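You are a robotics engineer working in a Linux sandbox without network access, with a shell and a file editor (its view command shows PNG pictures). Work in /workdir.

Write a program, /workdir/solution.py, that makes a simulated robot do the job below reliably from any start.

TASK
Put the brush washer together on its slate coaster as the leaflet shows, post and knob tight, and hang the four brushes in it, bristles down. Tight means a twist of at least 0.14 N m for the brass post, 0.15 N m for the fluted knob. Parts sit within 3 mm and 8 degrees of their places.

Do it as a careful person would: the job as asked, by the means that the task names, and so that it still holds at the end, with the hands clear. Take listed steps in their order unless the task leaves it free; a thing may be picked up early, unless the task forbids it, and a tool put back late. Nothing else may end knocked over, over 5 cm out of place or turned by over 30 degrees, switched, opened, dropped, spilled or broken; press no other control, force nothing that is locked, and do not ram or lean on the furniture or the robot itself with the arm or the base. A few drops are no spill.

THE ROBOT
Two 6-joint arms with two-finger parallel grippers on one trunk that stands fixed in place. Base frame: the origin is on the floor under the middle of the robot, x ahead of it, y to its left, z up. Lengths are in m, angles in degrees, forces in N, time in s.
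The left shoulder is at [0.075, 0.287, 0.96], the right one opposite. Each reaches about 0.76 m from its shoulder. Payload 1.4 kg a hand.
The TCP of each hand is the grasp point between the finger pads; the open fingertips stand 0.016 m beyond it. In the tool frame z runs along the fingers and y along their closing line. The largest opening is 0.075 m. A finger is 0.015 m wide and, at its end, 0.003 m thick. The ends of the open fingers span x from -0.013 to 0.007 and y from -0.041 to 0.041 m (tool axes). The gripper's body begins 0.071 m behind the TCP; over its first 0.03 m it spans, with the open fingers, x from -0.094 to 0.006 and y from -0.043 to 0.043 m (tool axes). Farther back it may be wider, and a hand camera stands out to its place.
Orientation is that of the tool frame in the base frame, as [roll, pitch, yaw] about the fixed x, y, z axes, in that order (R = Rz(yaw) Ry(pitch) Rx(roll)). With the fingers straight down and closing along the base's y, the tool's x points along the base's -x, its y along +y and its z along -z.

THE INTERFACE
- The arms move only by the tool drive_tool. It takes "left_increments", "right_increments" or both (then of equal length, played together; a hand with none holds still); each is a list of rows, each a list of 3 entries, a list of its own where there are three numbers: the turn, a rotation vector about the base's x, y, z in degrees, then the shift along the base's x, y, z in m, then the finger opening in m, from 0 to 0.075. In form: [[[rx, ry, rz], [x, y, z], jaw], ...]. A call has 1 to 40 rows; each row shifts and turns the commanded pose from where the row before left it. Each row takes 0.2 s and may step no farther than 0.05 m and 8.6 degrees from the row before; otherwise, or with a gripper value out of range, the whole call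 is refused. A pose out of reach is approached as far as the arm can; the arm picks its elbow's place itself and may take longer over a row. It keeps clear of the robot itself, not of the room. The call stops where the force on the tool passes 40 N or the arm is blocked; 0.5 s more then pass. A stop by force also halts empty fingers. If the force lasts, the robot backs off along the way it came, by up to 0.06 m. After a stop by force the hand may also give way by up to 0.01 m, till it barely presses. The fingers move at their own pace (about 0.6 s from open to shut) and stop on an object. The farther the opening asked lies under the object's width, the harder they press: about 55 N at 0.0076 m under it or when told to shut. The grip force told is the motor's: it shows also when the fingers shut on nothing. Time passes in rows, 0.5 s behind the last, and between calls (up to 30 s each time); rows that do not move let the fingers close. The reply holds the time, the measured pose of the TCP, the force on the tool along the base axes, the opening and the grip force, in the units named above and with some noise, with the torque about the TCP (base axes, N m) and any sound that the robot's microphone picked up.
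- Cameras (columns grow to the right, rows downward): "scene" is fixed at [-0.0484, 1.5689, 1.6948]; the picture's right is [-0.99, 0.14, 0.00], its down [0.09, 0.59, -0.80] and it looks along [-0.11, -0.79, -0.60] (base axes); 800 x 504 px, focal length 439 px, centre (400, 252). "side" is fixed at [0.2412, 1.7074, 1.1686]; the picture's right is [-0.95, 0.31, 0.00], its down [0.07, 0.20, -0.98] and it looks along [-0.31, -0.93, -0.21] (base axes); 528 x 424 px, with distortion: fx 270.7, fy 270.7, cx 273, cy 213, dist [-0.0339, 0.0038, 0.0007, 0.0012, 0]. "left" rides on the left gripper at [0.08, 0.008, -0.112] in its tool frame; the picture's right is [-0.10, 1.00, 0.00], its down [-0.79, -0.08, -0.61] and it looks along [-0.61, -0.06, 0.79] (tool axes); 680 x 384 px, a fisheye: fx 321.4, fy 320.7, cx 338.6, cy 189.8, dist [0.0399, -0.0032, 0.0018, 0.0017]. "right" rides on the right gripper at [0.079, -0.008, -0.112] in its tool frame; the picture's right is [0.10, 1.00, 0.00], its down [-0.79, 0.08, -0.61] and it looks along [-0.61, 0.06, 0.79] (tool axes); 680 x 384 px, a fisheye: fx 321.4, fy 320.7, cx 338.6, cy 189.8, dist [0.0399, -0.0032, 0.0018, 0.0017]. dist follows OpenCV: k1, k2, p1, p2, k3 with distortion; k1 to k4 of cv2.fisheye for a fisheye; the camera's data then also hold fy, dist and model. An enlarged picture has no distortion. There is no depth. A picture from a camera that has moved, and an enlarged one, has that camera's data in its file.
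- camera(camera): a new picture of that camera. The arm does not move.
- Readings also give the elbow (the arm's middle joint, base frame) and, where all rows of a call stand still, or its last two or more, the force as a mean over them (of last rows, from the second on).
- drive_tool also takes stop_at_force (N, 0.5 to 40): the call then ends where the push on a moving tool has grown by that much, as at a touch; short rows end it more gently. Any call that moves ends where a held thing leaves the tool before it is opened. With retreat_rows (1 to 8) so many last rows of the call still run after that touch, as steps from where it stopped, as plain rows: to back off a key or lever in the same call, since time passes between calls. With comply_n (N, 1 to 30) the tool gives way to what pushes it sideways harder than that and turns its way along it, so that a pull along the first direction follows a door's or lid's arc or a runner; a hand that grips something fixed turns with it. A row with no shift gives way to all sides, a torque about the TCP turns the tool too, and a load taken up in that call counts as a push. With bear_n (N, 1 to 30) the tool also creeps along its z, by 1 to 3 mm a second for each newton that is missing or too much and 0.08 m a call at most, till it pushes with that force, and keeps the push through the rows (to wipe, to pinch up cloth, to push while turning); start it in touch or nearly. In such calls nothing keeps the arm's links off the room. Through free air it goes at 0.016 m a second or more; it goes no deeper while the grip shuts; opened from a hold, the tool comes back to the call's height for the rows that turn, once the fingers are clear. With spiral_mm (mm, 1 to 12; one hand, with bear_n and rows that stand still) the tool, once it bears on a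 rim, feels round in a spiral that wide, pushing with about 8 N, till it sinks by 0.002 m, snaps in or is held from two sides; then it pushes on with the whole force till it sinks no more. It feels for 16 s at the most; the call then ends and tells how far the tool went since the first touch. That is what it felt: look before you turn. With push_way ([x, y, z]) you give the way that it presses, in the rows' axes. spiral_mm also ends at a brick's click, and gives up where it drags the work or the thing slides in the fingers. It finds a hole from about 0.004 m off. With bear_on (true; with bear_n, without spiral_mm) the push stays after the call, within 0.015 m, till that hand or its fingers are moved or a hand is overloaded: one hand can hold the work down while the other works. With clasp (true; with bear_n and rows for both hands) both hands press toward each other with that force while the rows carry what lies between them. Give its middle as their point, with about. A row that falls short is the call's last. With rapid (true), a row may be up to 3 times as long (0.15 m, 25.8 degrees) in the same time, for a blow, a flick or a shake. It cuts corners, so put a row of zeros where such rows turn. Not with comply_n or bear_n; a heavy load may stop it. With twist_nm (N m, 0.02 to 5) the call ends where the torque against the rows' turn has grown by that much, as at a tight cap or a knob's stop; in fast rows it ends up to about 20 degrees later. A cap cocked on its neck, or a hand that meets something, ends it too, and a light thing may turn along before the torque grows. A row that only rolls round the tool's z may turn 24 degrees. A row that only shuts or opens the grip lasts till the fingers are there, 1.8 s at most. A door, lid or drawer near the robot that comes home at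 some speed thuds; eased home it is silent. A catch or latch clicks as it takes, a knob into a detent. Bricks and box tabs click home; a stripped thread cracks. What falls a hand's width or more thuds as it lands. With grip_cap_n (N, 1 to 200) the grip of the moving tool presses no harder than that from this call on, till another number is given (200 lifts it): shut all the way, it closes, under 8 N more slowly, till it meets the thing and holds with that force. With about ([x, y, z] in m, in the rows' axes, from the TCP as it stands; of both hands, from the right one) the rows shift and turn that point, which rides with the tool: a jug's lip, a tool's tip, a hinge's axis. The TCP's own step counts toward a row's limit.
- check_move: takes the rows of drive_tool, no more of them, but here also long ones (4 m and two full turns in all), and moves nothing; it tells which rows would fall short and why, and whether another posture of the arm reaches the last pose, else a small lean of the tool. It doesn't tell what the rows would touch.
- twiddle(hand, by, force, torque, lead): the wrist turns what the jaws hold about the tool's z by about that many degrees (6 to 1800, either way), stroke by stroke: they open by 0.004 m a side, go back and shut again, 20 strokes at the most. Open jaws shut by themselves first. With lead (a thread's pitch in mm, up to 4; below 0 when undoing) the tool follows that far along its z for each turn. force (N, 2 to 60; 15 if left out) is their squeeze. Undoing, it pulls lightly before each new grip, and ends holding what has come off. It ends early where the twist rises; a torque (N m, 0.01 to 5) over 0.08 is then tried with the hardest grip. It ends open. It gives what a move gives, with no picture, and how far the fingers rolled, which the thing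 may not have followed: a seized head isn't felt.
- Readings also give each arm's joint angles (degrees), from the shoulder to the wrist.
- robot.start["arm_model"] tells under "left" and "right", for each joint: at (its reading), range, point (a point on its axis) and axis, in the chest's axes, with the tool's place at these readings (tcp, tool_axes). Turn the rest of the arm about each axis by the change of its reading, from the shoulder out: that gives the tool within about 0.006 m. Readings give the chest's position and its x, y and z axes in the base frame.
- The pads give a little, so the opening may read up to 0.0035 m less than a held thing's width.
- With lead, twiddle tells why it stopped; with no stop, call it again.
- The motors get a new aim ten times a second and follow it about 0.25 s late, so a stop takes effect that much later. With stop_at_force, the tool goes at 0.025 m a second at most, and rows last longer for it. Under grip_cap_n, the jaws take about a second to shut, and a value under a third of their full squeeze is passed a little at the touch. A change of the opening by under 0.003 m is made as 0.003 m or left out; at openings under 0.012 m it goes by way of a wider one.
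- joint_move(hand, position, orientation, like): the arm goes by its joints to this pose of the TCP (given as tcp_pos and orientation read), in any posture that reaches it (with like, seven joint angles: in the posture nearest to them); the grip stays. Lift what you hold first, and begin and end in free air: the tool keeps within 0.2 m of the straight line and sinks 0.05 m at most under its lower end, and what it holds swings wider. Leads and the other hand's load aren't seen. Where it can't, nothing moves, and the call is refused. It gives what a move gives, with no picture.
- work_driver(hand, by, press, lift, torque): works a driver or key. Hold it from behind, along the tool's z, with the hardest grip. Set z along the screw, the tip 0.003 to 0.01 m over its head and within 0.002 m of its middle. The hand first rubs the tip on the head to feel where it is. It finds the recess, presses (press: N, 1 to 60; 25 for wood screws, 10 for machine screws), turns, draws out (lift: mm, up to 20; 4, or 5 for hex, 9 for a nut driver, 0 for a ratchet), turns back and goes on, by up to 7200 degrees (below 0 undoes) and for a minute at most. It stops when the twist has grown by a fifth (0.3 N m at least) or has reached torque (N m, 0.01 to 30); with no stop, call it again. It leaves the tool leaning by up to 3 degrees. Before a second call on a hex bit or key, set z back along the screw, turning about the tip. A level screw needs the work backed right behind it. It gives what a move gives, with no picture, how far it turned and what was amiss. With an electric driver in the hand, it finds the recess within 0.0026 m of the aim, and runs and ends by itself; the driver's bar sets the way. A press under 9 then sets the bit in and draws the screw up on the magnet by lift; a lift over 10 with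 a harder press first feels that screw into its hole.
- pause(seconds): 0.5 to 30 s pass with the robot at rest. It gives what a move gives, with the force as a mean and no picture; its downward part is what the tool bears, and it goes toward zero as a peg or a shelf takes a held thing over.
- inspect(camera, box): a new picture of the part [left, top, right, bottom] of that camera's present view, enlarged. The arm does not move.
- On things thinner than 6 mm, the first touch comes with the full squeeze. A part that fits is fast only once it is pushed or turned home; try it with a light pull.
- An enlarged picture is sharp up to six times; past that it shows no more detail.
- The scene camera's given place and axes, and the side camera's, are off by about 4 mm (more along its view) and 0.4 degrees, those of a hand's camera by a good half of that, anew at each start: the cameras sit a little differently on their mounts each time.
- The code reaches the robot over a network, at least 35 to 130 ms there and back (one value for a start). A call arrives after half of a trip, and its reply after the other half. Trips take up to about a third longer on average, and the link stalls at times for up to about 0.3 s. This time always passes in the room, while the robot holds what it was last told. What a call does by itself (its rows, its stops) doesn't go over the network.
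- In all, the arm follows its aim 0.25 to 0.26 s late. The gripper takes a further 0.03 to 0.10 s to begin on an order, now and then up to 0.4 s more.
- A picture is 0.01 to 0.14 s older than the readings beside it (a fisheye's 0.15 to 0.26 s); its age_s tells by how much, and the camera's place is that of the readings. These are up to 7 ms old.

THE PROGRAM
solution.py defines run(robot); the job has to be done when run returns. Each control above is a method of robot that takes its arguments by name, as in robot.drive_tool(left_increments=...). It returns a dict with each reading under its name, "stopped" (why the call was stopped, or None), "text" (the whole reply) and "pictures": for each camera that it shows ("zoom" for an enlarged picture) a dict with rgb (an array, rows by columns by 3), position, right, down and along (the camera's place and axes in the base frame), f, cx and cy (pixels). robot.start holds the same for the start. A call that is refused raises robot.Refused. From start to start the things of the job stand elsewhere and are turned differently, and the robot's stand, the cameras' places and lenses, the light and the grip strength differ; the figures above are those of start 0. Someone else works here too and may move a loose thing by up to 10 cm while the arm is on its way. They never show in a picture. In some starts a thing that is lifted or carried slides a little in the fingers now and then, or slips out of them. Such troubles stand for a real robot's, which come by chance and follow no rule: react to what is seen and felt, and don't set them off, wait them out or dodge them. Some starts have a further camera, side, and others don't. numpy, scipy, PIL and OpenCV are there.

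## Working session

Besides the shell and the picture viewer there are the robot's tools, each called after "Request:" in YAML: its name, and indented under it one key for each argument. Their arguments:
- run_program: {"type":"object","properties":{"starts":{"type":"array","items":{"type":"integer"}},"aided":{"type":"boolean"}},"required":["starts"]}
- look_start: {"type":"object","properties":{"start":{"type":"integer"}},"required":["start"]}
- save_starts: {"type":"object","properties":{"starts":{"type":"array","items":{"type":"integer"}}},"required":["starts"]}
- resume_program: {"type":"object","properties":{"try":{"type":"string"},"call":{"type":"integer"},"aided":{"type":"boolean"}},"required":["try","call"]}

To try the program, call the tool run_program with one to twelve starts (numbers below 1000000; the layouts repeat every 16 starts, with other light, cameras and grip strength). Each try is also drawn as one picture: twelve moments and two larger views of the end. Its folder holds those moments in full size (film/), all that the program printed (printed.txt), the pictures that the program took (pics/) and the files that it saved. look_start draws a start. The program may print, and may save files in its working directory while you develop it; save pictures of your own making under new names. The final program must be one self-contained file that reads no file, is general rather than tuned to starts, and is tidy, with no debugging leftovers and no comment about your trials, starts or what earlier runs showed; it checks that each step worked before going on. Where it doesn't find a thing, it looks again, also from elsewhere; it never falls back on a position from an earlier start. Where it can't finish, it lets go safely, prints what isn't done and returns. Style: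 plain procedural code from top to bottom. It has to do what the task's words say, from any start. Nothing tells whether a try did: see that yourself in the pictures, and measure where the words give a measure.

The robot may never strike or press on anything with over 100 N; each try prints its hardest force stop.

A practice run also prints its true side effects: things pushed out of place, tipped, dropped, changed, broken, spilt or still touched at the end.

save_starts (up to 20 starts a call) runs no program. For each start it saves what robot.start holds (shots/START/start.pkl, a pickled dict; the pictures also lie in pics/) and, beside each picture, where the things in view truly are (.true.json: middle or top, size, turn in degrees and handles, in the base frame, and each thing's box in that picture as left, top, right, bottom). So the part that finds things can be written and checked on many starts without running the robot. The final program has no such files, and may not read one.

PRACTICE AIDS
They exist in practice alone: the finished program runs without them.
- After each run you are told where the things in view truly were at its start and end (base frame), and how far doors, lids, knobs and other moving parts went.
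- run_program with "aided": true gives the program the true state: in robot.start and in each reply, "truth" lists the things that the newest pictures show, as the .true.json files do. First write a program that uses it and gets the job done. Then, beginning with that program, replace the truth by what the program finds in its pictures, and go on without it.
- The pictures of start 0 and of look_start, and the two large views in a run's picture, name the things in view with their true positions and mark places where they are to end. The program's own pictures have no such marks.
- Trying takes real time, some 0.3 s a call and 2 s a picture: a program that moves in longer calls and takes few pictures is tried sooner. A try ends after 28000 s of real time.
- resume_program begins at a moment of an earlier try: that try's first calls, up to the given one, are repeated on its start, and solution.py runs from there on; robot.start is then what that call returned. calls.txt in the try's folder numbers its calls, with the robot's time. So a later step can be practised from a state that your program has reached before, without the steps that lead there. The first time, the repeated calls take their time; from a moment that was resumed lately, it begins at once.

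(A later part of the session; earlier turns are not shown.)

Request:
run_program:
  starts: [0,2,3,5,7,10,13,14]
  aided: true

```text
start 0: the program crashed; ended at 166 s after 145 calls; force stops 0; side effects: bw post is still touched; picture: runs/026_start0/film.png
truly, at the start (base frame, m): slate coaster middle [0.388, -0.022, 0.751], turned 1.0 degrees; steel rinsing pot middle [0.593, -0.163, 0.768], turned -94.0 degrees; sieve plate middle [0.557, -0.002, 0.76], turned 24.0 degrees; brush holder middle [0.438, 0.276, 0.751], turned 58.0 degrees; wash brush middle [0.487, -0.272, 0.76], turned -97.0 degrees; wash brush middle [0.482, -0.316, 0.76], turned -97.0 degrees; wash brush middle [0.476, -0.36, 0.76], turned -97.0 degrees; wash brush middle [0.47, -0.403, 0.76], turned -97.0 degrees; brass post middle [0.599, 0.276, 0.788], turned -87.0 degrees; fluted knob middle [0.489, -0.187, 0.749], turned -84.0 degrees; brush rest middle [0.479, -0.338, 0.751], turned -7.0 degrees
truly, at the end (base frame, m): slate coaster middle [0.388, -0.022, 0.751], turned 1.0 degrees; steel rinsing pot middle [0.388, -0.022, 0.784], turned -64.0 degrees; sieve plate middle [0.389, -0.022, 0.78], turned 9.0 degrees; brush holder middle [0.438, 0.276, 0.751], turned 58.0 degrees; wash brush middle [0.487, -0.272, 0.76], turned -97.0 degrees; wash brush middle [0.482, -0.316, 0.76], turned -97.0 degrees; wash brush middle [0.476, -0.36, 0.76], turned -97.0 degrees; wash brush middle [0.47, -0.403, 0.76], turned -97.0 degrees; brass post middle [0.382, -0.016, 0.865], turned -106.0 degrees; fluted knob middle [0.489, -0.187, 0.749], turned -84.0 degrees; brush rest middle [0.479, -0.338, 0.751], turned -7.0 degrees; post block middle [0.593, 0.275,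 0.752], turned -87.0 degrees
post: the post is not in the hand as it should be
post: the post is not to be seen over its place
post: the post is not in the hand as it should be
post: the post is not to be seen over its place
post: the post is not in the hand as it should be
post: the post is not to be seen over its place
post: the post is not to be seen over its place
post: the post is not in the hand as it should be
Stopped, as I gave up on the post. Not done: post, holder, knob, brush 1, brush 2, brush 3, brush 4.
Traceback (most recent call last):
  File "solution.py", line 1835, in run
    stand_clear(hand)
    ~~~~~~~~~~~^^^^^^
  File "solution.py", line 1817, in stand_clear
    step()
    ~~~~^^
  File "solution.py", line 1815, in <lambda>
    for step in (lambda: S[hand]["holds"] and put_aside(hand, S[hand]["holds"]), lambda: park(hand)):
                                              ~~~~~~~~~^^^^^^^^^^^^^^^^^^^^^^^^
  File "solution.py", line 1439, in put_aside
    spots = free_spots(hand, name, THINGS[name]["resting"], inv(pose(name)) @ pose(hand))
  File "solution.py", line 1328, in free_spots
    at = on_table(name, rz(turn) @ R, x, y)
         ^^^^^^^^
NameError: name 'on_table' is not defined. Did you mean: 'off_table'?

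start 2: the program ran to its end; ended at 941 s after 571 calls; force stops 0; side effects: none; picture: runs/026_start2/film.png
truly, at the start (base frame, m): slate coaster middle [0.35, 0.003, 0.751], turned 74.0 degrees; steel rinsing pot middle [0.304, 0.358, 0.768], turned 173.0 degrees; sieve plate middle [0.388, 0.171, 0.76], turned -73.0 degrees; brush holder middle [0.316, 0.538, 0.751], turned -95.0 degrees; wash brush middle [0.414, -0.187, 0.76], turned -85.0 degrees; wash brush middle [0.417, -0.231, 0.76], turned -85.0 degrees; wash brush middle [0.421, -0.275, 0.76], turned -85.0 degrees; wash brush middle [0.424, -0.318, 0.76], turned -85.0 degrees; brass post middle [0.432, 0.397, 0.788], turned -62.0 degrees; fluted knob middle [0.474, 0.0, 0.749], turned 1.0 degrees; post block middle [0.432, 0.397, 0.752], turned -62.0 degrees; leaflet middle [0.608, 0.316, 0.873], turned -83.0 degrees; brush rest middle [0.419, -0.253, 0.751], turned 5.0 degrees
truly, at the end (base frame, m): slate coaster middle [0.35, 0.003, 0.751], turned 74.0 degrees; steel rinsing pot middle [0.351, 0.004, 0.784], turned 98.0 degrees; sieve plate middle [0.35, 0.003, 0.78], turned -103.0 degrees; brush holder middle [0.316, 0.538, 0.751], turned -95.0 degrees; wash brush middle [0.414, -0.187, 0.76], turned -85.0 degrees; wash brush middle [0.417, -0.231, 0.76], turned -85.0 degrees; wash brush middle [0.421, -0.275, 0.76], turned -85.0 degrees; wash brush middle [0.424, -0.318, 0.76], turned -85.0 degrees; brass post middle [0.351, 0.004, 0.847], turned -105.0 degrees; fluted knob middle [0.474, 0.0, 0.749], turned 1.0 degrees; post block middle [0.425, 0.394, 0.752], turned -62.0 degrees; brush rest middle [0.419, -0.253, 0.751], turned 5.0 degrees; leaflet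 middle [0.608, 0.316, 0.873], turned -83.0 degrees
post: the post does not sit in its place
post: the post is not where it was
post: the post is not where it was
post: the post is not where it was
post: the post is not where it was
post: the post is not where it was
post: the post is not where it was
post: could not find the post
Stopped, as I gave up on the post. Not done: post, holder, knob, brush 1, brush 2, brush 3, brush 4.

start 3: the program crashed; ended at 261 s after 192 calls; force stops 0; side effects: none; picture: runs/026_start3/film.png
truly, at the start (base frame, m): slate coaster middle [0.238, 0.044, 0.751], turned 83.0 degrees; steel rinsing pot middle [0.227, 0.236, 0.768], turned 118.0 degrees; sieve plate middle [0.467, 0.116, 0.76], turned 8.0 degrees; brush holder middle [0.441, 0.516, 0.751], turned 179.0 degrees; wash brush middle [0.433, -0.179, 0.76], turned -97.0 degrees; wash brush middle [0.427, -0.222, 0.76], turned -97.0 degrees; wash brush middle [0.422, -0.266, 0.76], turned -97.0 degrees; wash brush middle [0.417, -0.31, 0.76], turned -97.0 degrees; brass post middle [0.34, 0.284, 0.788], turned -90.0 degrees; fluted knob middle [0.401, -0.049, 0.749], turned -168.0 degrees; post block middle [0.34, 0.284, 0.752], turned -90.0 degrees; brush rest middle [0.425, -0.244, 0.751], turned -7.0 degrees
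truly, at the end (base frame, m): slate coaster middle [0.238, 0.044, 0.751], turned 83.0 degrees; steel rinsing pot middle [0.239, 0.043, 0.784], turned 102.0 degrees; sieve plate middle [0.239, 0.042, 0.78], turned -54.0 degrees; brush holder middle [0.441, 0.516, 0.751], turned 179.0 degrees; wash brush middle [0.433, -0.179, 0.76], turned -97.0 degrees; wash brush middle [0.427, -0.222, 0.76], turned -97.0 degrees; wash brush middle [0.422, -0.266, 0.76], turned -97.0 degrees; wash brush middle [0.417, -0.31, 0.76], turned -97.0 degrees; brass post middle [0.239, 0.043, 0.847], turned -121.0 degrees; fluted knob middle [0.401, -0.049, 0.749], turned -168.0 degrees; post block middle [0.336, 0.284, 0.752], turned -90.0 degrees; brush rest middle [0.425, -0.244, 0.751], turned -7.0 degrees; leaflet middle [0.646, 0.391, 0.873], turned -85.0 degrees
post: the post does not sit in its place
post: the post is not to be seen on its thread
Traceback (most recent call last):
  File "solution.py", line 1829, in run
    install(left[0])
    ~~~~~~~^^^^^^^^^
  File "solution.py", line 1798, in install
    fetch(name)
    ~~~~~^^^^^^
  File "solution.py", line 1450, in fetch
    relay = plan_relay(name, gives) if cost(direct) > 4 else direct
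            ~~~~~~~~~~^^^^^^^^^^^^^
  File "solution.py", line 1349, in plan_relay
    spots = free_spots(hand, name, pose(name)[:3, :3], G)
  File "solution.py", line 1328, in free_spots
    at = on_table(name, rz(turn) @ R, x, y)
         ^^^^^^^^
NameError: name 'on_table' is not defined. Did you mean: 'off_table'?

start 5: the program crashed; ended at 677 s after 507 calls; force stops 0; side effects: bw brush1 is still touched; picture: runs/026_start5/film.png
truly, at the start (base frame, m): slate coaster middle [0.384, 0.067, 0.751], turned -92.0 degrees; steel rinsing pot middle [0.309, 0.235, 0.768], turned 4.0 degrees; sieve plate middle [0.512, 0.232, 0.76], turned -8.0 degrees; brush holder middle [0.455, 0.458, 0.751], turned -123.0 degrees; wash brush middle [0.378, -0.152, 0.76], turned -122.0 degrees; wash brush middle [0.355, -0.189, 0.76], turned -122.0 degrees; wash brush middle [0.332, -0.227, 0.76], turned -122.0 degrees; wash brush middle [0.309, -0.264, 0.76], turned -122.0 degrees; brass post middle [0.51, 0.36, 0.788], turned -90.0 degrees; fluted knob middle [0.52, -0.063, 0.749], turned -55.0 degrees; brush rest middle [0.343, -0.208, 0.751], turned -32.0 degrees; post block middle [0.51, 0.36, 0.752], turned -90.0 degrees
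truly, at the end (base frame, m): slate coaster middle [0.384, 0.067, 0.751], turned -93.0 degrees; steel rinsing pot middle [0.383, 0.067, 0.784], turned -86.0 degrees; sieve plate middle [0.383, 0.068, 0.78], turned -113.0 degrees; brush holder middle [0.384, 0.068, 0.863], turned -38.0 degrees; wash brush middle [0.397, 0.052, 0.963], turned -37.0 degrees; wash brush middle [0.401, 0.09, 0.872], turned -44.0 degrees; wash brush middle [0.331, -0.227, 0.76], turned -122.0 degrees; wash brush middle [0.308, -0.265, 0.76], turned -122.0 degrees; brass post middle [0.383, 0.067, 0.842], turned 110.0 degrees; fluted knob middle [0.383, 0.067, 0.883], turned 81.0 degrees; post block middle [0.503, 0.36, 0.752], turned -89.0 degrees; brush rest middle [0.343, -0.208, 0.751], turned -32.0 degrees
post: the post is not to be seen on its thread
post: the post is not to be seen on its thread
brush 2: no clear way for the left arm
brush 2: no clear way for the left arm
brush 2: no clear way for the left arm
brush 2: no clear way for the left arm
brush 2: no clear way for the left arm
brush 2: no clear way for the left arm
brush 2: no clear way for the left arm
brush 2: no clear way for the left arm
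Stopped, as I gave up on the brush 2. Not done: brush 2, brush 3, brush 4.
Traceback (most recent call last):
  File "solution.py", line 1835, in run
    stand_clear(hand)
    ~~~~~~~~~~~^^^^^^
  File "solution.py", line 1817, in stand_clear
    step()
    ~~~~^^
  File "solution.py", line 1815, in <lambda>
    for step in (lambda: S[hand]["holds"] and put_aside(hand, S[hand]["holds"]), lambda: park(hand)):
                                              ~~~~~~~~~^^^^^^^^^^^^^^^^^^^^^^^^
  File "solution.py", line 1439, in put_aside
    spots = free_spots(hand, name, THINGS[name]["resting"], inv(pose(name)) @ pose(hand))
  File "solution.py", line 1328, in free_spots
    at = on_table(name, rz(turn) @ R, x, y)
         ^^^^^^^^
NameError: name 'on_table' is not defined. Did you mean: 'off_table'?

start 7: the program ran to its end; ended at 895 s after 672 calls; force stops 0; side effects: none; picture: runs/026_start7/film.png
truly, at the start (base frame, m): slate coaster middle [0.467, -0.032, 0.751], turned 180.0 degrees; steel rinsing pot middle [0.371, 0.253, 0.768], turned 32.0 degrees; sieve plate middle [0.547, 0.211, 0.76], turned -128.0 degrees; brush holder middle [0.451, 0.492, 0.751], turned -68.0 degrees; wash brush middle [0.412, -0.22, 0.76], turned -84.0 degrees; wash brush middle [0.417, -0.264, 0.76], turned -84.0 degrees; wash brush middle [0.422, -0.307, 0.76], turned -84.0 degrees; wash brush middle [0.426, -0.351, 0.76], turned -84.0 degrees; brass post middle [0.584, 0.377, 0.788], turned -122.0 degrees; fluted knob middle [0.606, 0.08, 0.749], turned -14.0 degrees; brush rest middle [0.419, -0.286, 0.751], turned 6.0 degrees; post block middle [0.584, 0.377, 0.752], turned -122.0 degrees
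truly, at the end (base frame, m): slate coaster middle [0.467, -0.032, 0.751], turned 180.0 degrees; steel rinsing pot middle [0.468, -0.033, 0.784], turned 45.0 degrees; sieve plate middle [0.468, -0.032, 0.78], turned -115.0 degrees; brush holder middle [0.468, -0.033, 0.863], turned 58.0 degrees; wash brush middle [0.483, -0.009, 0.872], turned -61.0 degrees; wash brush middle [0.492, -0.047, 0.872], turned -61.0 degrees; wash brush middle [0.453, -0.057, 0.872], turned -27.0 degrees; wash brush middle [0.445, -0.018, 0.872], turned -68.0 degrees; brass post middle [0.468, -0.033, 0.842], turned -146.0 degrees; fluted knob middle [0.468, -0.033, 0.883], turned 129.0 degrees; brush rest middle [0.42, -0.285, 0.751], turned 5.0 degrees; post block middle [0.577, 0.376, 0.752], turned -122.0 degrees
post: the post is not to be seen on its thread
brush 4: no clear way for the left arm
brush 4: no clear way for the left arm
brush 4: no clear way for the left arm
brush 4: no clear way for the left arm
brush 4: no clear way for the left arm
brush 4: no clear way for the left arm
brush 4: no clear way for the left arm
The brush washer is together and the four brushes hang in it.

start 10: the program crashed; ended at 657 s after 438 calls; force stops 0; side effects: none; picture: runs/026_start10/film.png
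truly, at the start (base frame, m): slate coaster middle [0.486, 0.087, 0.751], turned 127.0 degrees; steel rinsing pot middle [0.352, 0.265, 0.768], turned -125.0 degrees; sieve plate middle [0.498, 0.274, 0.76], turned -74.0 degrees; brush holder middle [0.41, 0.515, 0.751], turned 174.0 degrees; wash brush middle [0.504, -0.098, 0.76], turned -104.0 degrees; wash brush middle [0.493, -0.141, 0.76], turned -104.0 degrees; wash brush middle [0.482, -0.183, 0.76], turned -104.0 degrees; wash brush middle [0.471, -0.226, 0.76], turned -104.0 degrees; brass post middle [0.407, 0.41, 0.788], turned -73.0 degrees; fluted knob middle [0.315, 0.061, 0.749], turned -145.0 degrees; post block middle [0.407, 0.41, 0.752], turned -73.0 degrees; brush rest middle [0.487, -0.162, 0.751], turned -14.0 degrees
truly, at the end (base frame, m): slate coaster middle [0.486, 0.086, 0.751], turned 127.0 degrees; steel rinsing pot middle [0.486, 0.087, 0.784], turned 4.0 degrees; sieve plate middle [0.486, 0.087, 0.78], turned 52.0 degrees; brush holder middle [0.486, 0.087, 0.863], turned 119.0 degrees; wash brush middle [0.504, -0.098, 0.76], turned -104.0 degrees; wash brush middle [0.493, -0.141, 0.76], turned -104.0 degrees; wash brush middle [0.482, -0.183, 0.76], turned -104.0 degrees; wash brush middle [0.471, -0.226, 0.76], turned -104.0 degrees; brass post middle [0.486, 0.087, 0.842], turned -15.0 degrees; fluted knob middle [0.486, 0.087, 0.883], turned -141.0 degrees; brush rest middle [0.487, -0.162, 0.751], turned -14.0 degrees; post block middle [0.403, 0.409, 0.752], turned -73.0 degrees; leaflet middle [0.743, 0.351, 0.873], turned -78.0 degrees
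sieve: stopped in row 1 (left hand): the held thing left the tool; the commanded pose is now the measured one
post: the post is not to be seen on its thread
post: the post is not to be seen on its thread
Traceback (most recent call last):
  File "solution.py", line 1829, in run
    install(left[0])
    ~~~~~~~^^^^^^^^^
  File "solution.py", line 1798, in install
    fetch(name)
    ~~~~~^^^^^^
  File "solution.py", line 1450, in fetch
    relay = plan_relay(name, gives) if cost(direct) > 4 else direct
            ~~~~~~~~~~^^^^^^^^^^^^^
  File "solution.py", line 1349, in plan_relay
    spots = free_spots(hand, name, pose(name)[:3, :3], G)
  File "solution.py", line 1328, in free_spots
    at = on_table(name, rz(turn) @ R, x, y)
         ^^^^^^^^
NameError: name 'on_table' is not defined. Did you mean: 'off_table'?

start 13: the program crashed; ended at 219 s after 182 calls; force stops 0; side effects: bw post is still touched; picture: runs/026_start13/film.png
truly, at the start (base frame, m): slate coaster middle [0.529, -0.11, 0.751], turned -69.0 degrees; steel rinsing pot middle [0.494, 0.204, 0.768], turned -176.0 degrees; sieve plate middle [0.477, 0.071, 0.76], turned 175.0 degrees; brush holder middle [0.433, 0.336, 0.751], turned 164.0 degrees; wash brush middle [0.396, -0.26, 0.76], turned -97.0 degrees; wash brush middle [0.391, -0.304, 0.76], turned -97.0 degrees; wash brush middle [0.386, -0.347, 0.76], turned -97.0 degrees; wash brush middle [0.381, -0.391, 0.76], turned -97.0 degrees; brass post middle [0.59, 0.235, 0.788], turned -83.0 degrees; fluted knob middle [0.563, 0.078, 0.749], turned -44.0 degrees; brush rest middle [0.389, -0.325, 0.751], turned -7.0 degrees; post block middle [0.59, 0.235, 0.752], turned -83.0 degrees
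truly, at the end (base frame, m): slate coaster middle [0.529, -0.11, 0.751], turned -69.0 degrees; steel rinsing pot middle [0.53, -0.11, 0.784], turned 154.0 degrees; sieve plate middle [0.531, -0.11, 0.78], turned 160.0 degrees; brush holder middle [0.433, 0.336, 0.751], turned 164.0 degrees; wash brush middle [0.396, -0.26, 0.76], turned -97.0 degrees; wash brush middle [0.391, -0.304, 0.76], turned -97.0 degrees; wash brush middle [0.386, -0.347, 0.76], turned -97.0 degrees; wash brush middle [0.381, -0.391, 0.76], turned -97.0 degrees; brass post middle [0.532, -0.111, 0.862], turned -105.0 degrees; fluted knob middle [0.563, 0.078, 0.749], turned -44.0 degrees; brush rest middle [0.389, -0.325, 0.751], turned -7.0 degrees; post block middle [0.581, 0.236, 0.752], turned -82.0 degrees; leaflet middle [0.761, 0.206, 0.873], turned -83.0 degrees
Traceback (most recent call last):
  File "solution.py", line 1829, in run
    install(left[0])
    ~~~~~~~^^^^^^^^^
  File "solution.py", line 1800, in install
    put_in(THINGS[name]["on"], name)
    ~~~~~~^^^^^^^^^^^^^^^^^^^^^^^^^^
  File "solution.py", line 1594, in put_in
    put_aside(hand, name)
    ~~~~~~~~~^^^^^^^^^^^^
  File "solution.py", line 1439, in put_aside
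    spots = free_spots(hand, name, THINGS[name]["resting"], inv(pose(name)) @ pose(hand))
  File "solution.py", line 1328, in free_spots
    at = on_table(name, rz(turn) @ R, x, y)
         ^^^^^^^^
NameError: name 'on_table' is not defined. Did you mean: 'off_table'?

start 14: the program crashed; ended at 586 s after 421 calls; force stops 0; side effects: none; picture: runs/026_start14/film.png
truly, at the start (base frame, m): slate coaster middle [0.475, 0.067, 0.751], turned 7.0 degrees; steel rinsing pot middle [0.331, 0.259, 0.768], turned 78.0 degrees; sieve plate middle [0.56, 0.258, 0.76], turned -155.0 degrees; brush holder middle [0.39, 0.461, 0.751], turned 112.0 degrees; wash brush middle [0.487, -0.151, 0.76], turned -69.0 degrees; wash brush middle [0.503, -0.192, 0.76], turned -69.0 degrees; wash brush middle [0.519, -0.233, 0.76], turned -69.0 degrees; wash brush middle [0.535, -0.274, 0.76], turned -69.0 degrees; brass post middle [0.416, 0.361, 0.788], turned -98.0 degrees; fluted knob middle [0.422, -0.068, 0.749], turned 49.0 degrees; post block middle [0.416, 0.361, 0.752], turned -98.0 degrees; brush rest middle [0.511, -0.213, 0.751], turned 21.0 degrees; leaflet middle [0.753, 0.294, 0.873], turned -83.0 degrees
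truly, at the end (base frame, m): slate coaster middle [0.475, 0.067, 0.751], turned 7.0 degrees; steel rinsing pot middle [0.475, 0.067, 0.784], turned -25.0 degrees; sieve plate middle [0.475, 0.067, 0.78], turned 108.0 degrees; brush holder middle [0.475, 0.067, 0.863], turned -155.0 degrees; wash brush middle [0.487, -0.151, 0.76], turned -69.0 degrees; wash brush middle [0.503, -0.192, 0.76], turned -69.0 degrees; wash brush middle [0.519, -0.233, 0.76], turned -69.0 degrees; wash brush middle [0.535, -0.274, 0.76], turned -69.0 degrees; brass post middle [0.475, 0.067, 0.842], turned 116.0 degrees; fluted knob middle [0.475, 0.067, 0.883], turned -158.0 degrees; brush rest middle [0.511, -0.213, 0.751], turned 21.0 degrees; post block middle [0.411, 0.361, 0.752], turned -98.0 degrees; leaflet middle [0.753, 0.294, 0.873], turned -83.0 degrees
post: the post is not to be seen on its thread
Traceback (most recent call last):
  File "solution.py", line 1829, in run
    install(left[0])
    ~~~~~~~^^^^^^^^^
  File "solution.py", line 1798, in install
    fetch(name)
    ~~~~~^^^^^^
  File "solution.py", line 1450, in fetch
    relay = plan_relay(name, gives) if cost(direct) > 4 else direct
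            ~~~~~~~~~~^^^^^^^^^^^^^
  File "solution.py", line 1349, in plan_relay
    spots = free_spots(hand, name, pose(name)[:3, :3], G)
  File "solution.py", line 1328, in free_spots
    at = on_table(name, rz(turn) @ R, x, y)
         ^^^^^^^^
NameError: name 'on_table' is not defined. Did you mean: 'off_table'?
```

```bash
cd /workdir; ./sm 026
```

```text
== 026_start0 [ 165| 396] 44 cases
[ 108| 257] TROUBLE post the post is not in the hand as it should be
[ 121| 285] TROUBLE post the post is not to be seen over its place
[ 127| 302] TROUBLE post the post is not in the hand as it should be
[ 133| 316] TROUBLE post the post is not to be seen over its place
[ 140| 332] TROUBLE post the post is not in the hand as it should be
[ 151| 361] TROUBLE post the post is not to be seen over its place
[ 157| 381] TROUBLE post the post is not to be seen over its place
[ 165| 396] TROUBLE post the post is not in the hand as it should be
  File "solution.py", line 1328, in free_spots
    at = on_table(name, rz(turn) @ R, x, y)
         ^^^^^^^^
NameError: name 'on_table' is not defined. Did you mean: 'off_table'?
== 026_start2 [ 936|1624] 108 cases
[ 161| 385] TROUBLE post the post does not sit in its place
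[ 228| 501] TROUBLE post the post is not where it was
[ 345| 688] TROUBLE post the post is not where it was
[ 416| 804] TROUBLE post the post is not where it was
[ 525| 988] TROUBLE post the post is not where it was
[ 653|1203] TROUBLE post the post is not where it was
[ 773|1398] TROUBLE post the post is not where it was
[ 936|1624] TROUBLE post could not find the post
Stopped, as I gave up on the post. Not done: post, holder, knob, brush 1, brush 2, brush 3, brush 4.
== 026_start3 [ 260| 576] 48 cases
[ 187| 458] TROUBLE post the post does not sit in its place
[ 199| 476] TROUBLE post the post is not to be seen on its thread
  File "solution.py", line 1328, in free_spots
    at = on_table(name, rz(turn) @ R, x, y)
         ^^^^^^^^
NameError: name 'on_table' is not defined. Did you mean: 'off_table'?
== 026_start5 [ 670|1353] 38 cases
[ 137| 347] TROUBLE post the post is not to be seen on its thread
[ 153| 373] TROUBLE post the post is not to be seen on its thread
[ 621|1254] TROUBLE brush 2 no clear way for the left arm
[ 628|1268] TROUBLE brush 2 no clear way for the left arm
[ 635|1283] TROUBLE brush 2 no clear way for the left arm
[ 642|1299] TROUBLE brush 2 no clear way for the left arm
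[ 649|1313] TROUBLE brush 2 no clear way for the left arm
[ 656|1327] TROUBLE brush 2 no clear way for the left arm
[ 663|1340] TROUBLE brush 2 no clear way for the left arm
[ 670|1353] TROUBLE brush 2 no clear way for the left arm
  File "solution.py", line 1328, in free_spots
    at = on_table(name, rz(turn) @ R, x, y)
         ^^^^^^^^
NameError: name 'on_table' is not defined. Did you mean: 'off_table'?
== 026_start7 [ 884|1708] 26 cases
[ 180| 414] TROUBLE post the post is not to be seen on its thread
[ 818|1576] TROUBLE brush 4 no clear way for the left arm
[ 824|1587] TROUBLE brush 4 no clear way for the left arm
[ 832|1600] TROUBLE brush 4 no clear way for the left arm
[ 838|1614] TROUBLE brush 4 no clear way for the left arm
[ 845|1626] TROUBLE brush 4 no clear way for the left arm
[ 852|1640] TROUBLE brush 4 no clear way for the left arm
[ 858|1652] TROUBLE brush 4 no clear way for the left arm
The brush washer is together and the four brushes hang in it.
== 026_start10 [ 656|1314] 28 cases
[  90| 212] TROUBLE sieve stopped in row 1 (left hand): the held thing left the tool; the commanded pose is now the measured one
[ 184| 419] TROUBLE post the post is not to be seen on its thread
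[ 202| 444] TROUBLE post the post is not to be seen on its thread
  File "solution.py", line 1328, in free_spots
    at = on_table(name, rz(turn) @ R, x, y)
         ^^^^^^^^
NameError: name 'on_table' is not defined. Did you mean: 'off_table'?
== 026_start13 [ 216| 539] 68 cases
  File "solution.py", line 1328, in free_spots
    at = on_table(name, rz(turn) @ R, x, y)
         ^^^^^^^^
NameError: name 'on_table' is not defined. Did you mean: 'off_table'?
== 026_start14 [ 586|1212] 34 cases
[ 171| 422] TROUBLE post the post is not to be seen on its thread
  File "solution.py", line 1328, in free_spots
    at = on_table(name, rz(turn) @ R, x, y)
         ^^^^^^^^
NameError: name 'on_table' is not defined. Did you mean: 'off_table'?
```

```bash
cd /workdir; ls; wc -l src/*.py; cat src/0*.py src/10_geometry.py src/20_filter.py
```

```text
build.py
calib1.py
calib2.py
dev
finger.py
kin_explore.py
lay.py
lg
lib.py
lib0.py
m.png
m2.png
m3.png
mont.py
o0.txt
o1.txt
off.py
pics
rec0.pkl
rec1.pkl
refine.py
runs
shape.py
shape2.py
shots
sm
solution.py
src
start0
t.py
t2.py
t3.py
t4.py
t5.py
  216 src/10_geometry.py
  161 src/20_filter.py
  148 src/30_shapes.py
  262 src/40_vision.py
   97 src/45_clearance.py
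  166 src/50_motion.py
  151 src/55_finding.py
  154 src/60_handling.py
  260 src/62_placing.py
  140 src/70_screwing.py
   80 src/80_main.py
   94 src/90_dev.py
 1929 total
"""Puts the brush washer together on its coaster and hangs the four brushes in it.

The hand cameras measure every part by fitting its outline.  One Kalman filter holds the poses of the
parts together with the errors of both arms and cameras, so each picture also calibrates the robot.
Lengths are in metres and angles in degrees, but for the part drawings, which are in millimetres.
"""
import copy
import itertools
import re

import cv2
import numpy as np
from scipy.linalg import block_diag
from scipy.spatial import ConvexHull

MM = 0.001
TABLE = 0.74
UP = np.array([0.0, 0.0, 1.0])
SIDE = {"left": 1, "right": -1}
OTHER = {"left": "right", "right": "left"}
BRUSHES = ["brush %d" % number for number in (1, 2, 3, 4)]
STEPS = ["pot", "sieve", "post", "holder", "knob"] + BRUSHES
S = {}


class Trouble(Exception):
    """A step could not be done."""


# ---------------------------------------------------------------- geometry

def vec(*values):
    return np.array(values, float)


def norm(v):
    return float(np.linalg.norm(v))


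def unit(v):
    return np.asarray(v) / (norm(v) + 1e-12)


def skew(v):
    return np.array([[0, -v[2], v[1]], [v[2], 0, -v[0]], [-v[1], v[0], 0]])


def rot(v):
    return cv2.Rodrigues(np.asarray(v, float))[0]


def rotvec(R):
    v = vec(R[2, 1] - R[1, 2], R[0, 2] - R[2, 0], R[1, 0] - R[0, 1]) / 2
    if np.trace(R) < 0:
        return cv2.Rodrigues(np.ascontiguousarray(R))[0].ravel()
    return unit(v) * np.arctan2(norm(v), (np.trace(R) - 1) / 2) if norm(v) > 1e-6 else v


def rx(a):
    return rot([np.radians(a), 0, 0])


def ry(a):
    return rot([0, np.radians(a), 0])


def rz(a):
    return rot([0, 0, np.radians(a)])


def frame(R=np.eye(3), p=(0, 0, 0)):
    T = np.eye(4)
    T[:3, :3], T[:3, 3] = R, p
    return T


def shift(x=0.0, y=0.0, z=0.0):
    return frame(p=(x, y, z))


def inv(T):
    return frame(T[:3, :3].T, -T[:3, :3].T @ T[:3, 3])


def apply(T, points):
    return np.asarray(points) @ T[:3, :3].T + T[:3, 3]


def expo(y):
    return frame(rot(y[:3]), y[3:])


def logo(T):
    return np.append(rotvec(T[:3, :3]), T[:3, 3])


def adjoint(T):
    A = np.zeros((6, 6))
    A[:3, :3] = A[3:, 3:] = T[:3, :3]
    A[3:, :3] = skew(T[:3, 3]) @ T[:3, :3]
    return A


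def turn_about(point, R):
    return frame(R, point - R @ point)


def swing(a, b):
    """The shortest turn that takes direction a to direction b."""
    axis = np.cross(a, b)
    return rot(unit(axis) * np.arctan2(norm(axis), np.dot(a, b)))


def angle(a, b):
    return float(np.degrees(np.arctan2(norm(np.cross(a, b)), np.dot(a, b))))


def heading(v):
    return float(np.degrees(np.arctan2(v[1], v[0])))


def wrap(a, period=360):
    return (a + period / 2) % period - period / 2


def between(A, B, t):
    R = rot(t * rotvec(B[:3, :3] @ A[:3, :3].T)) @ A[:3, :3]
    return frame(R, A[:3, 3] + t * (B[:3, 3] - A[:3, 3]))


def cost(option):
    return option[0]


def spread(degrees, millimetres):
    """Standard deviations of a pose, from one number or three for its turn and for its place."""
    return np.append(np.radians(degrees) * np.ones(3), np.asarray(millimetres) * MM * np.ones(3))


# ---------------------------------------------------------------- the arm

DOWN = np.diag([-1.0, 1.0, -1.0])
LOW = vec(-148, -88, 2, -88, 2, -118)
HIGH = vec(173, 118, 175, 88, 178, 118)
UPPER_ARM, FOREARM, WRIST_DROP, HAND = 0.264, vec(0.245, 0, 0.06), 0.074, vec(0.044, 0, 0.1663)
FOREARM_RISE = heading(FOREARM[[0, 2]])


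def arm_base(hand):
    return vec(0.06, 0.3 * SIDE[hand], 0.96)


def azimuth(hand, point):
    return heading(point - arm_base(hand))


def attitude(yaw, tilt):
    """Fingers down, then tipped forward by tilt and turned to point along yaw."""
    return rz(yaw) @ ry(-tilt) @ DOWN


def chain(hand, q):
    """A point and the axis of each joint, and the pose of the tool."""
    side = SIDE[hand]
    R1 = rz(-side * q[0])
    R2, R3, R4 = R1 @ ry(q[1]), R1 @ ry(q[1] + q[2] - 90), R1 @ ry(q[1] + q[2] + q[3] - 180)
    R5 = R4 @ rx(side * (q[4] - 90))
    R6 = R5 @ rz(side * q[5]) @ DOWN
    shoulder = arm_base(hand) + 0.02 * R1[:, 0]
    elbow = shoulder + UPPER_ARM * R2[:, 2]
    wrist = elbow + R3 @ FOREARM
    centre = wrist - WRIST_DROP * R4[:, 2]
    points = np.array([arm_base(hand), shoulder, elbow, wrist, centre, centre])
    axes = np.array([-side * UP, R1[:, 1], R1[:, 1], R1[:, 1], side * R4[:, 0], side * R5[:, 2]])
    return points, axes, frame(R6, centre + R6 @ HAND)


def joints(hand, T):
    """The joint angles for a pose of the tool; out of reach, those of the stretched arm."""
    side = SIDE[hand]
    centre = apply(T, -HAND) - arm_base(hand)
    back = rz(-heading(centre))
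    M = back @ T[:3, :3] @ DOWN
    pitch, lean, roll = np.degrees([np.arctan2(M[0, 2], M[2, 2]), np.arcsin(np.clip(-M[1, 2], -1, 1)),
                                    np.arctan2(M[1, 0], M[1, 1])])
    wrist = back @ centre + WRIST_DROP * ry(pitch)[:, 2] - vec(0.02, 0, 0)
    fore = norm(FOREARM)
    bend = np.arccos(np.clip((wrist @ wrist - UPPER_ARM ** 2 - fore ** 2) / (2 * UPPER_ARM * fore), -1, 1))
    q2 = np.degrees(np.arctan2(wrist[0], wrist[2])
                    - np.arctan2(fore * np.sin(bend), UPPER_ARM + fore * np.cos(bend)))
    q3 = np.degrees(bend) + FOREARM_RISE
    return vec(-side * heading(centre), q2, q3, pitch + 180 - q2 - q3, 90 + side * lean, side * roll)


def posture(hand, T):
    """The joint angles that the arm reads when its tool truly is at T."""
    return joints(hand, inv(S[hand]["mounting"]) @ T) + S[hand]["bias"]


def slack(hand, T):
    """How many degrees the arm keeps from its joint limits and from awkward postures at this pose."""
    q = posture(hand, T)
    return min((q - LOW).min(), (HIGH - q).min(), (q[2] - FOREARM_RISE - 20) * 0.6, 162 - q[2], 72 - abs(q[4] - 90),
               q[1] + 45)


def weight_torques(points, axes, T):
    """Roughly what each joint bears of the arm's weight, in N m."""
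    centres = np.array([(points[1] + points[2]) / 2, (points[2] + points[3]) / 2, points[3], points[4],
                        apply(T, vec(-0.039, 0, -0.086))])
    masses = vec(1.47, 0.98, 0.46, 0.35, 0.7)
    torques = np.zeros(6)
    for j in range(1, 6):
        lever = masses[j - 1:] @ (centres[j - 1:] - points[j])
        torques[j] = 9.81 * (lever[0] * axes[j][1] - lever[1] * axes[j][0])
    return torques


# ---------------------------------------------------------------- what is known of arms and things

OFFSET, PLAY, SAG, GAIN, BASE, FLANGE = (slice(i, i + 6) for i in range(0, 36, 6))
PLAY_SPREAD = np.radians([0.17, 0.1, 0.1, 0.15, 0.25, 0.25])
ARM_SPREAD = np.concatenate([np.radians([0.8, 0.7, 0.8, 2.5, 2.2, 2.0]), PLAY_SPREAD,
                             np.radians([0, 0.08, 0.25, 0.6, 0.8, 0]), np.radians(np.full(6, 0.35)),
                             spread([0.4, 1.0, 0.4], [10, 8, 5]), spread(0.8, 2)])
MID_POSTURE, MID_TORQUE = vec(0, 30, 90, 50, 90, 0), vec(0, 9, 5.4, 0.5, 0, 0)
THINGS = {}


def new_states(sigma):
    n = len(S["x"])
    S["x"] = np.append(S["x"], np.zeros(len(sigma)))
    S["P"] = np.pad(S["P"], (0, len(sigma)))
    S["P"][n:, n:] = np.diag(sigma ** 2)
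    return slice(n, n + len(sigma))


def mounting(hand):
    """How the arm's foot stands off its nominal place."""
    base = frame(p=arm_base(hand))
    return base @ expo(S["x"][S[hand]["states"]][BASE]) @ inv(base)


def true_tool(hand, read):
    """Where the tool truly is when it reads so, and how that depends on the arm's states."""
    x = S["x"][S[hand]["states"]]
    q = joints(hand, read)
    points, axes, nominal = chain(hand, q)
    load, bend = weight_torques(points, axes, nominal) - MID_TORQUE, np.radians(q - MID_POSTURE)
    points, axes, T = chain(hand, q + np.degrees(x[OFFSET] + x[PLAY] + x[SAG] * load + x[GAIN] * bend))
    T = mounting(hand) @ T @ inv(nominal) @ read @ expo(x[FLANGE])
    screws = adjoint(mounting(hand)) @ np.hstack([axes, np.cross(points, axes)]).T
    return T, np.hstack([screws, screws, screws * load, screws * bend, adjoint(frame(p=arm_base(hand))), adjoint(T)])


def reading_for(hand, T):
    """What the tool reads when it truly is at T."""
    read = T
    for _ in range(4):
        read = read @ inv(true_tool(hand, read)[0]) @ T
    return read


def pose_and_slopes(name):
    J = np.zeros((6, len(S["x"])))
    if name is None:
        return np.eye(4), J
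    if name in SIDE:
        T, J[:, S[name]["states"]] = true_tool(name, S[name]["read"])
        return T, J
    thing = THINGS[name]
    T, J = pose_and_slopes(thing["on"])
    T = T @ thing["at"] @ expo(S["x"][thing["states"]])
    J[:, thing["states"]] += adjoint(T)
    return T, J


def pose(name):
    return pose_and_slopes(name)[0]


def put(name, on, at, sigma):
    """Forgets where a thing was and takes it to sit at a pose on another (None: the room)."""
    if name not in THINGS:
        THINGS[name] = {"states": new_states(sigma)}
    k = THINGS[name]["states"]
    THINGS[name].update(on=on, at=at, lost=False)
    S["x"][k] = S["P"][k, :] = S["P"][:, k] = 0
    S["P"][k, k] = np.diag(sigma ** 2)


def known(name):
    """Whether the place of a thing, and of all that it rests on, is known."""
    return name is None or name in SIDE or name in THINGS and not THINGS[name]["lost"] and known(THINGS[name]["on"])


def remembered():
    return copy.deepcopy((S["x"], S["P"], THINGS))


def recall(memory):
    S["x"], S["P"], things = copy.deepcopy(memory)
    THINGS.clear()
    THINGS.update(things)


def attach(name, on):
    """From now on the thing moves with another; what is known of its pose is kept."""
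    (T, J), (carrier, carrier_slopes) = pose_and_slopes(name), pose_and_slopes(on)
    k = THINGS[name]["states"]
    F = np.eye(len(S["x"]))
    F[k] = adjoint(inv(T)) @ (J - carrier_slopes)
    S["P"] = F @ S["P"] @ F.T
    S["x"][k] = 0
    THINGS[name].update(on=on, at=inv(carrier) @ T)


def loosen(name, sigma, about=None):
    """Allows for the thing having moved, by sigma in its own axes or in those of the pose about."""
    k = THINGS[name]["states"]
    A = np.eye(6) if about is None else adjoint(inv(pose(name)) @ about)
    S["P"][k, k] += (A * sigma ** 2) @ A.T


def pin(H, sigma):
    """Takes the quantities with the slopes H to be right as they stand, to within sigma."""
    S["P"] -= S["P"] @ H.T @ np.linalg.solve(H @ S["P"] @ H.T + sigma ** 2 * np.eye(len(H)), H @ S["P"])


def anchor_room():
    """No picture tells where the room's origin is, so it is tied to the mean of the arms' feet."""
    H = np.zeros((3, len(S["x"])))
    for hand, side in SIDE.items():
        slopes = H[:, S[hand]["states"]]
        slopes[:, BASE][:, 2:5] = np.eye(3)
        slopes[0, OFFSET][0] = -side
    pin(H, 0.1 * MM)


def relative(names, viewer):
    """The poses of things in a viewer's frame and their slopes, each in the thing's own axes."""
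    V, viewer_slopes = pose_and_slopes(viewer)
    both = [pose_and_slopes(name) for name in names]
    return [inv(V) @ T for T, _ in both], np.vstack([adjoint(inv(T)) @ (J - viewer_slopes) for T, J in both])


def fuse(names, viewer, measured, floor, left):
    """Takes in relative poses that were fitted under the filter's own prior, widened by floor.

    The model is only roughly linear, so a tenth of each correction is kept as doubt.
    """
    before = S["x"].copy()
    for _ in range(4):
        expected, G = relative(names, viewer)
        P = S["P"] + np.diag((0.1 * (S["x"] - before)) ** 2)
        prior = G @ P @ G.T + floor
        gain = np.linalg.solve(prior, G @ P).T
        miss = np.concatenate([logo(inv(a) @ b) for a, b in zip(expected, measured)])
        S["x"] = before + gain @ (miss + G @ (S["x"] - before))
    P -= gain @ (prior - left) @ gain.T
    S["P"] = (P + P.T) / 2


def note_reading(hand, read):
    """A joint that moves may take up its play anew, and the model holds less well far from where it was."""
    arm = S[hand]
    moved = abs(joints(hand, read) - joints(hand, arm["read"]))
    kept = np.exp(-np.maximum(moved - 0.05, 0) / 1.5 - moved.max() / 15)
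    k = np.arange(len(S["x"]))[arm["states"]]
    play = k[PLAY]
    S["x"][play] *= kept
    S["P"][play, :] *= kept[:, None]
    S["P"][:, play] *= kept
    S["P"][play, play] += PLAY_SPREAD ** 2 * (1 - kept ** 2)
    S["P"][k, k] += (ARM_SPREAD * 0.03) ** 2 * min(moved.max() / 60, 1)
    arm["read"], arm["mounting"] = read, mounting(hand)
    arm["bias"] = np.clip(joints(hand, read) - joints(hand, inv(arm["mounting"]) @ pose(hand)), -6, 6)cat: 'src/0*.py': No such file or directory
```

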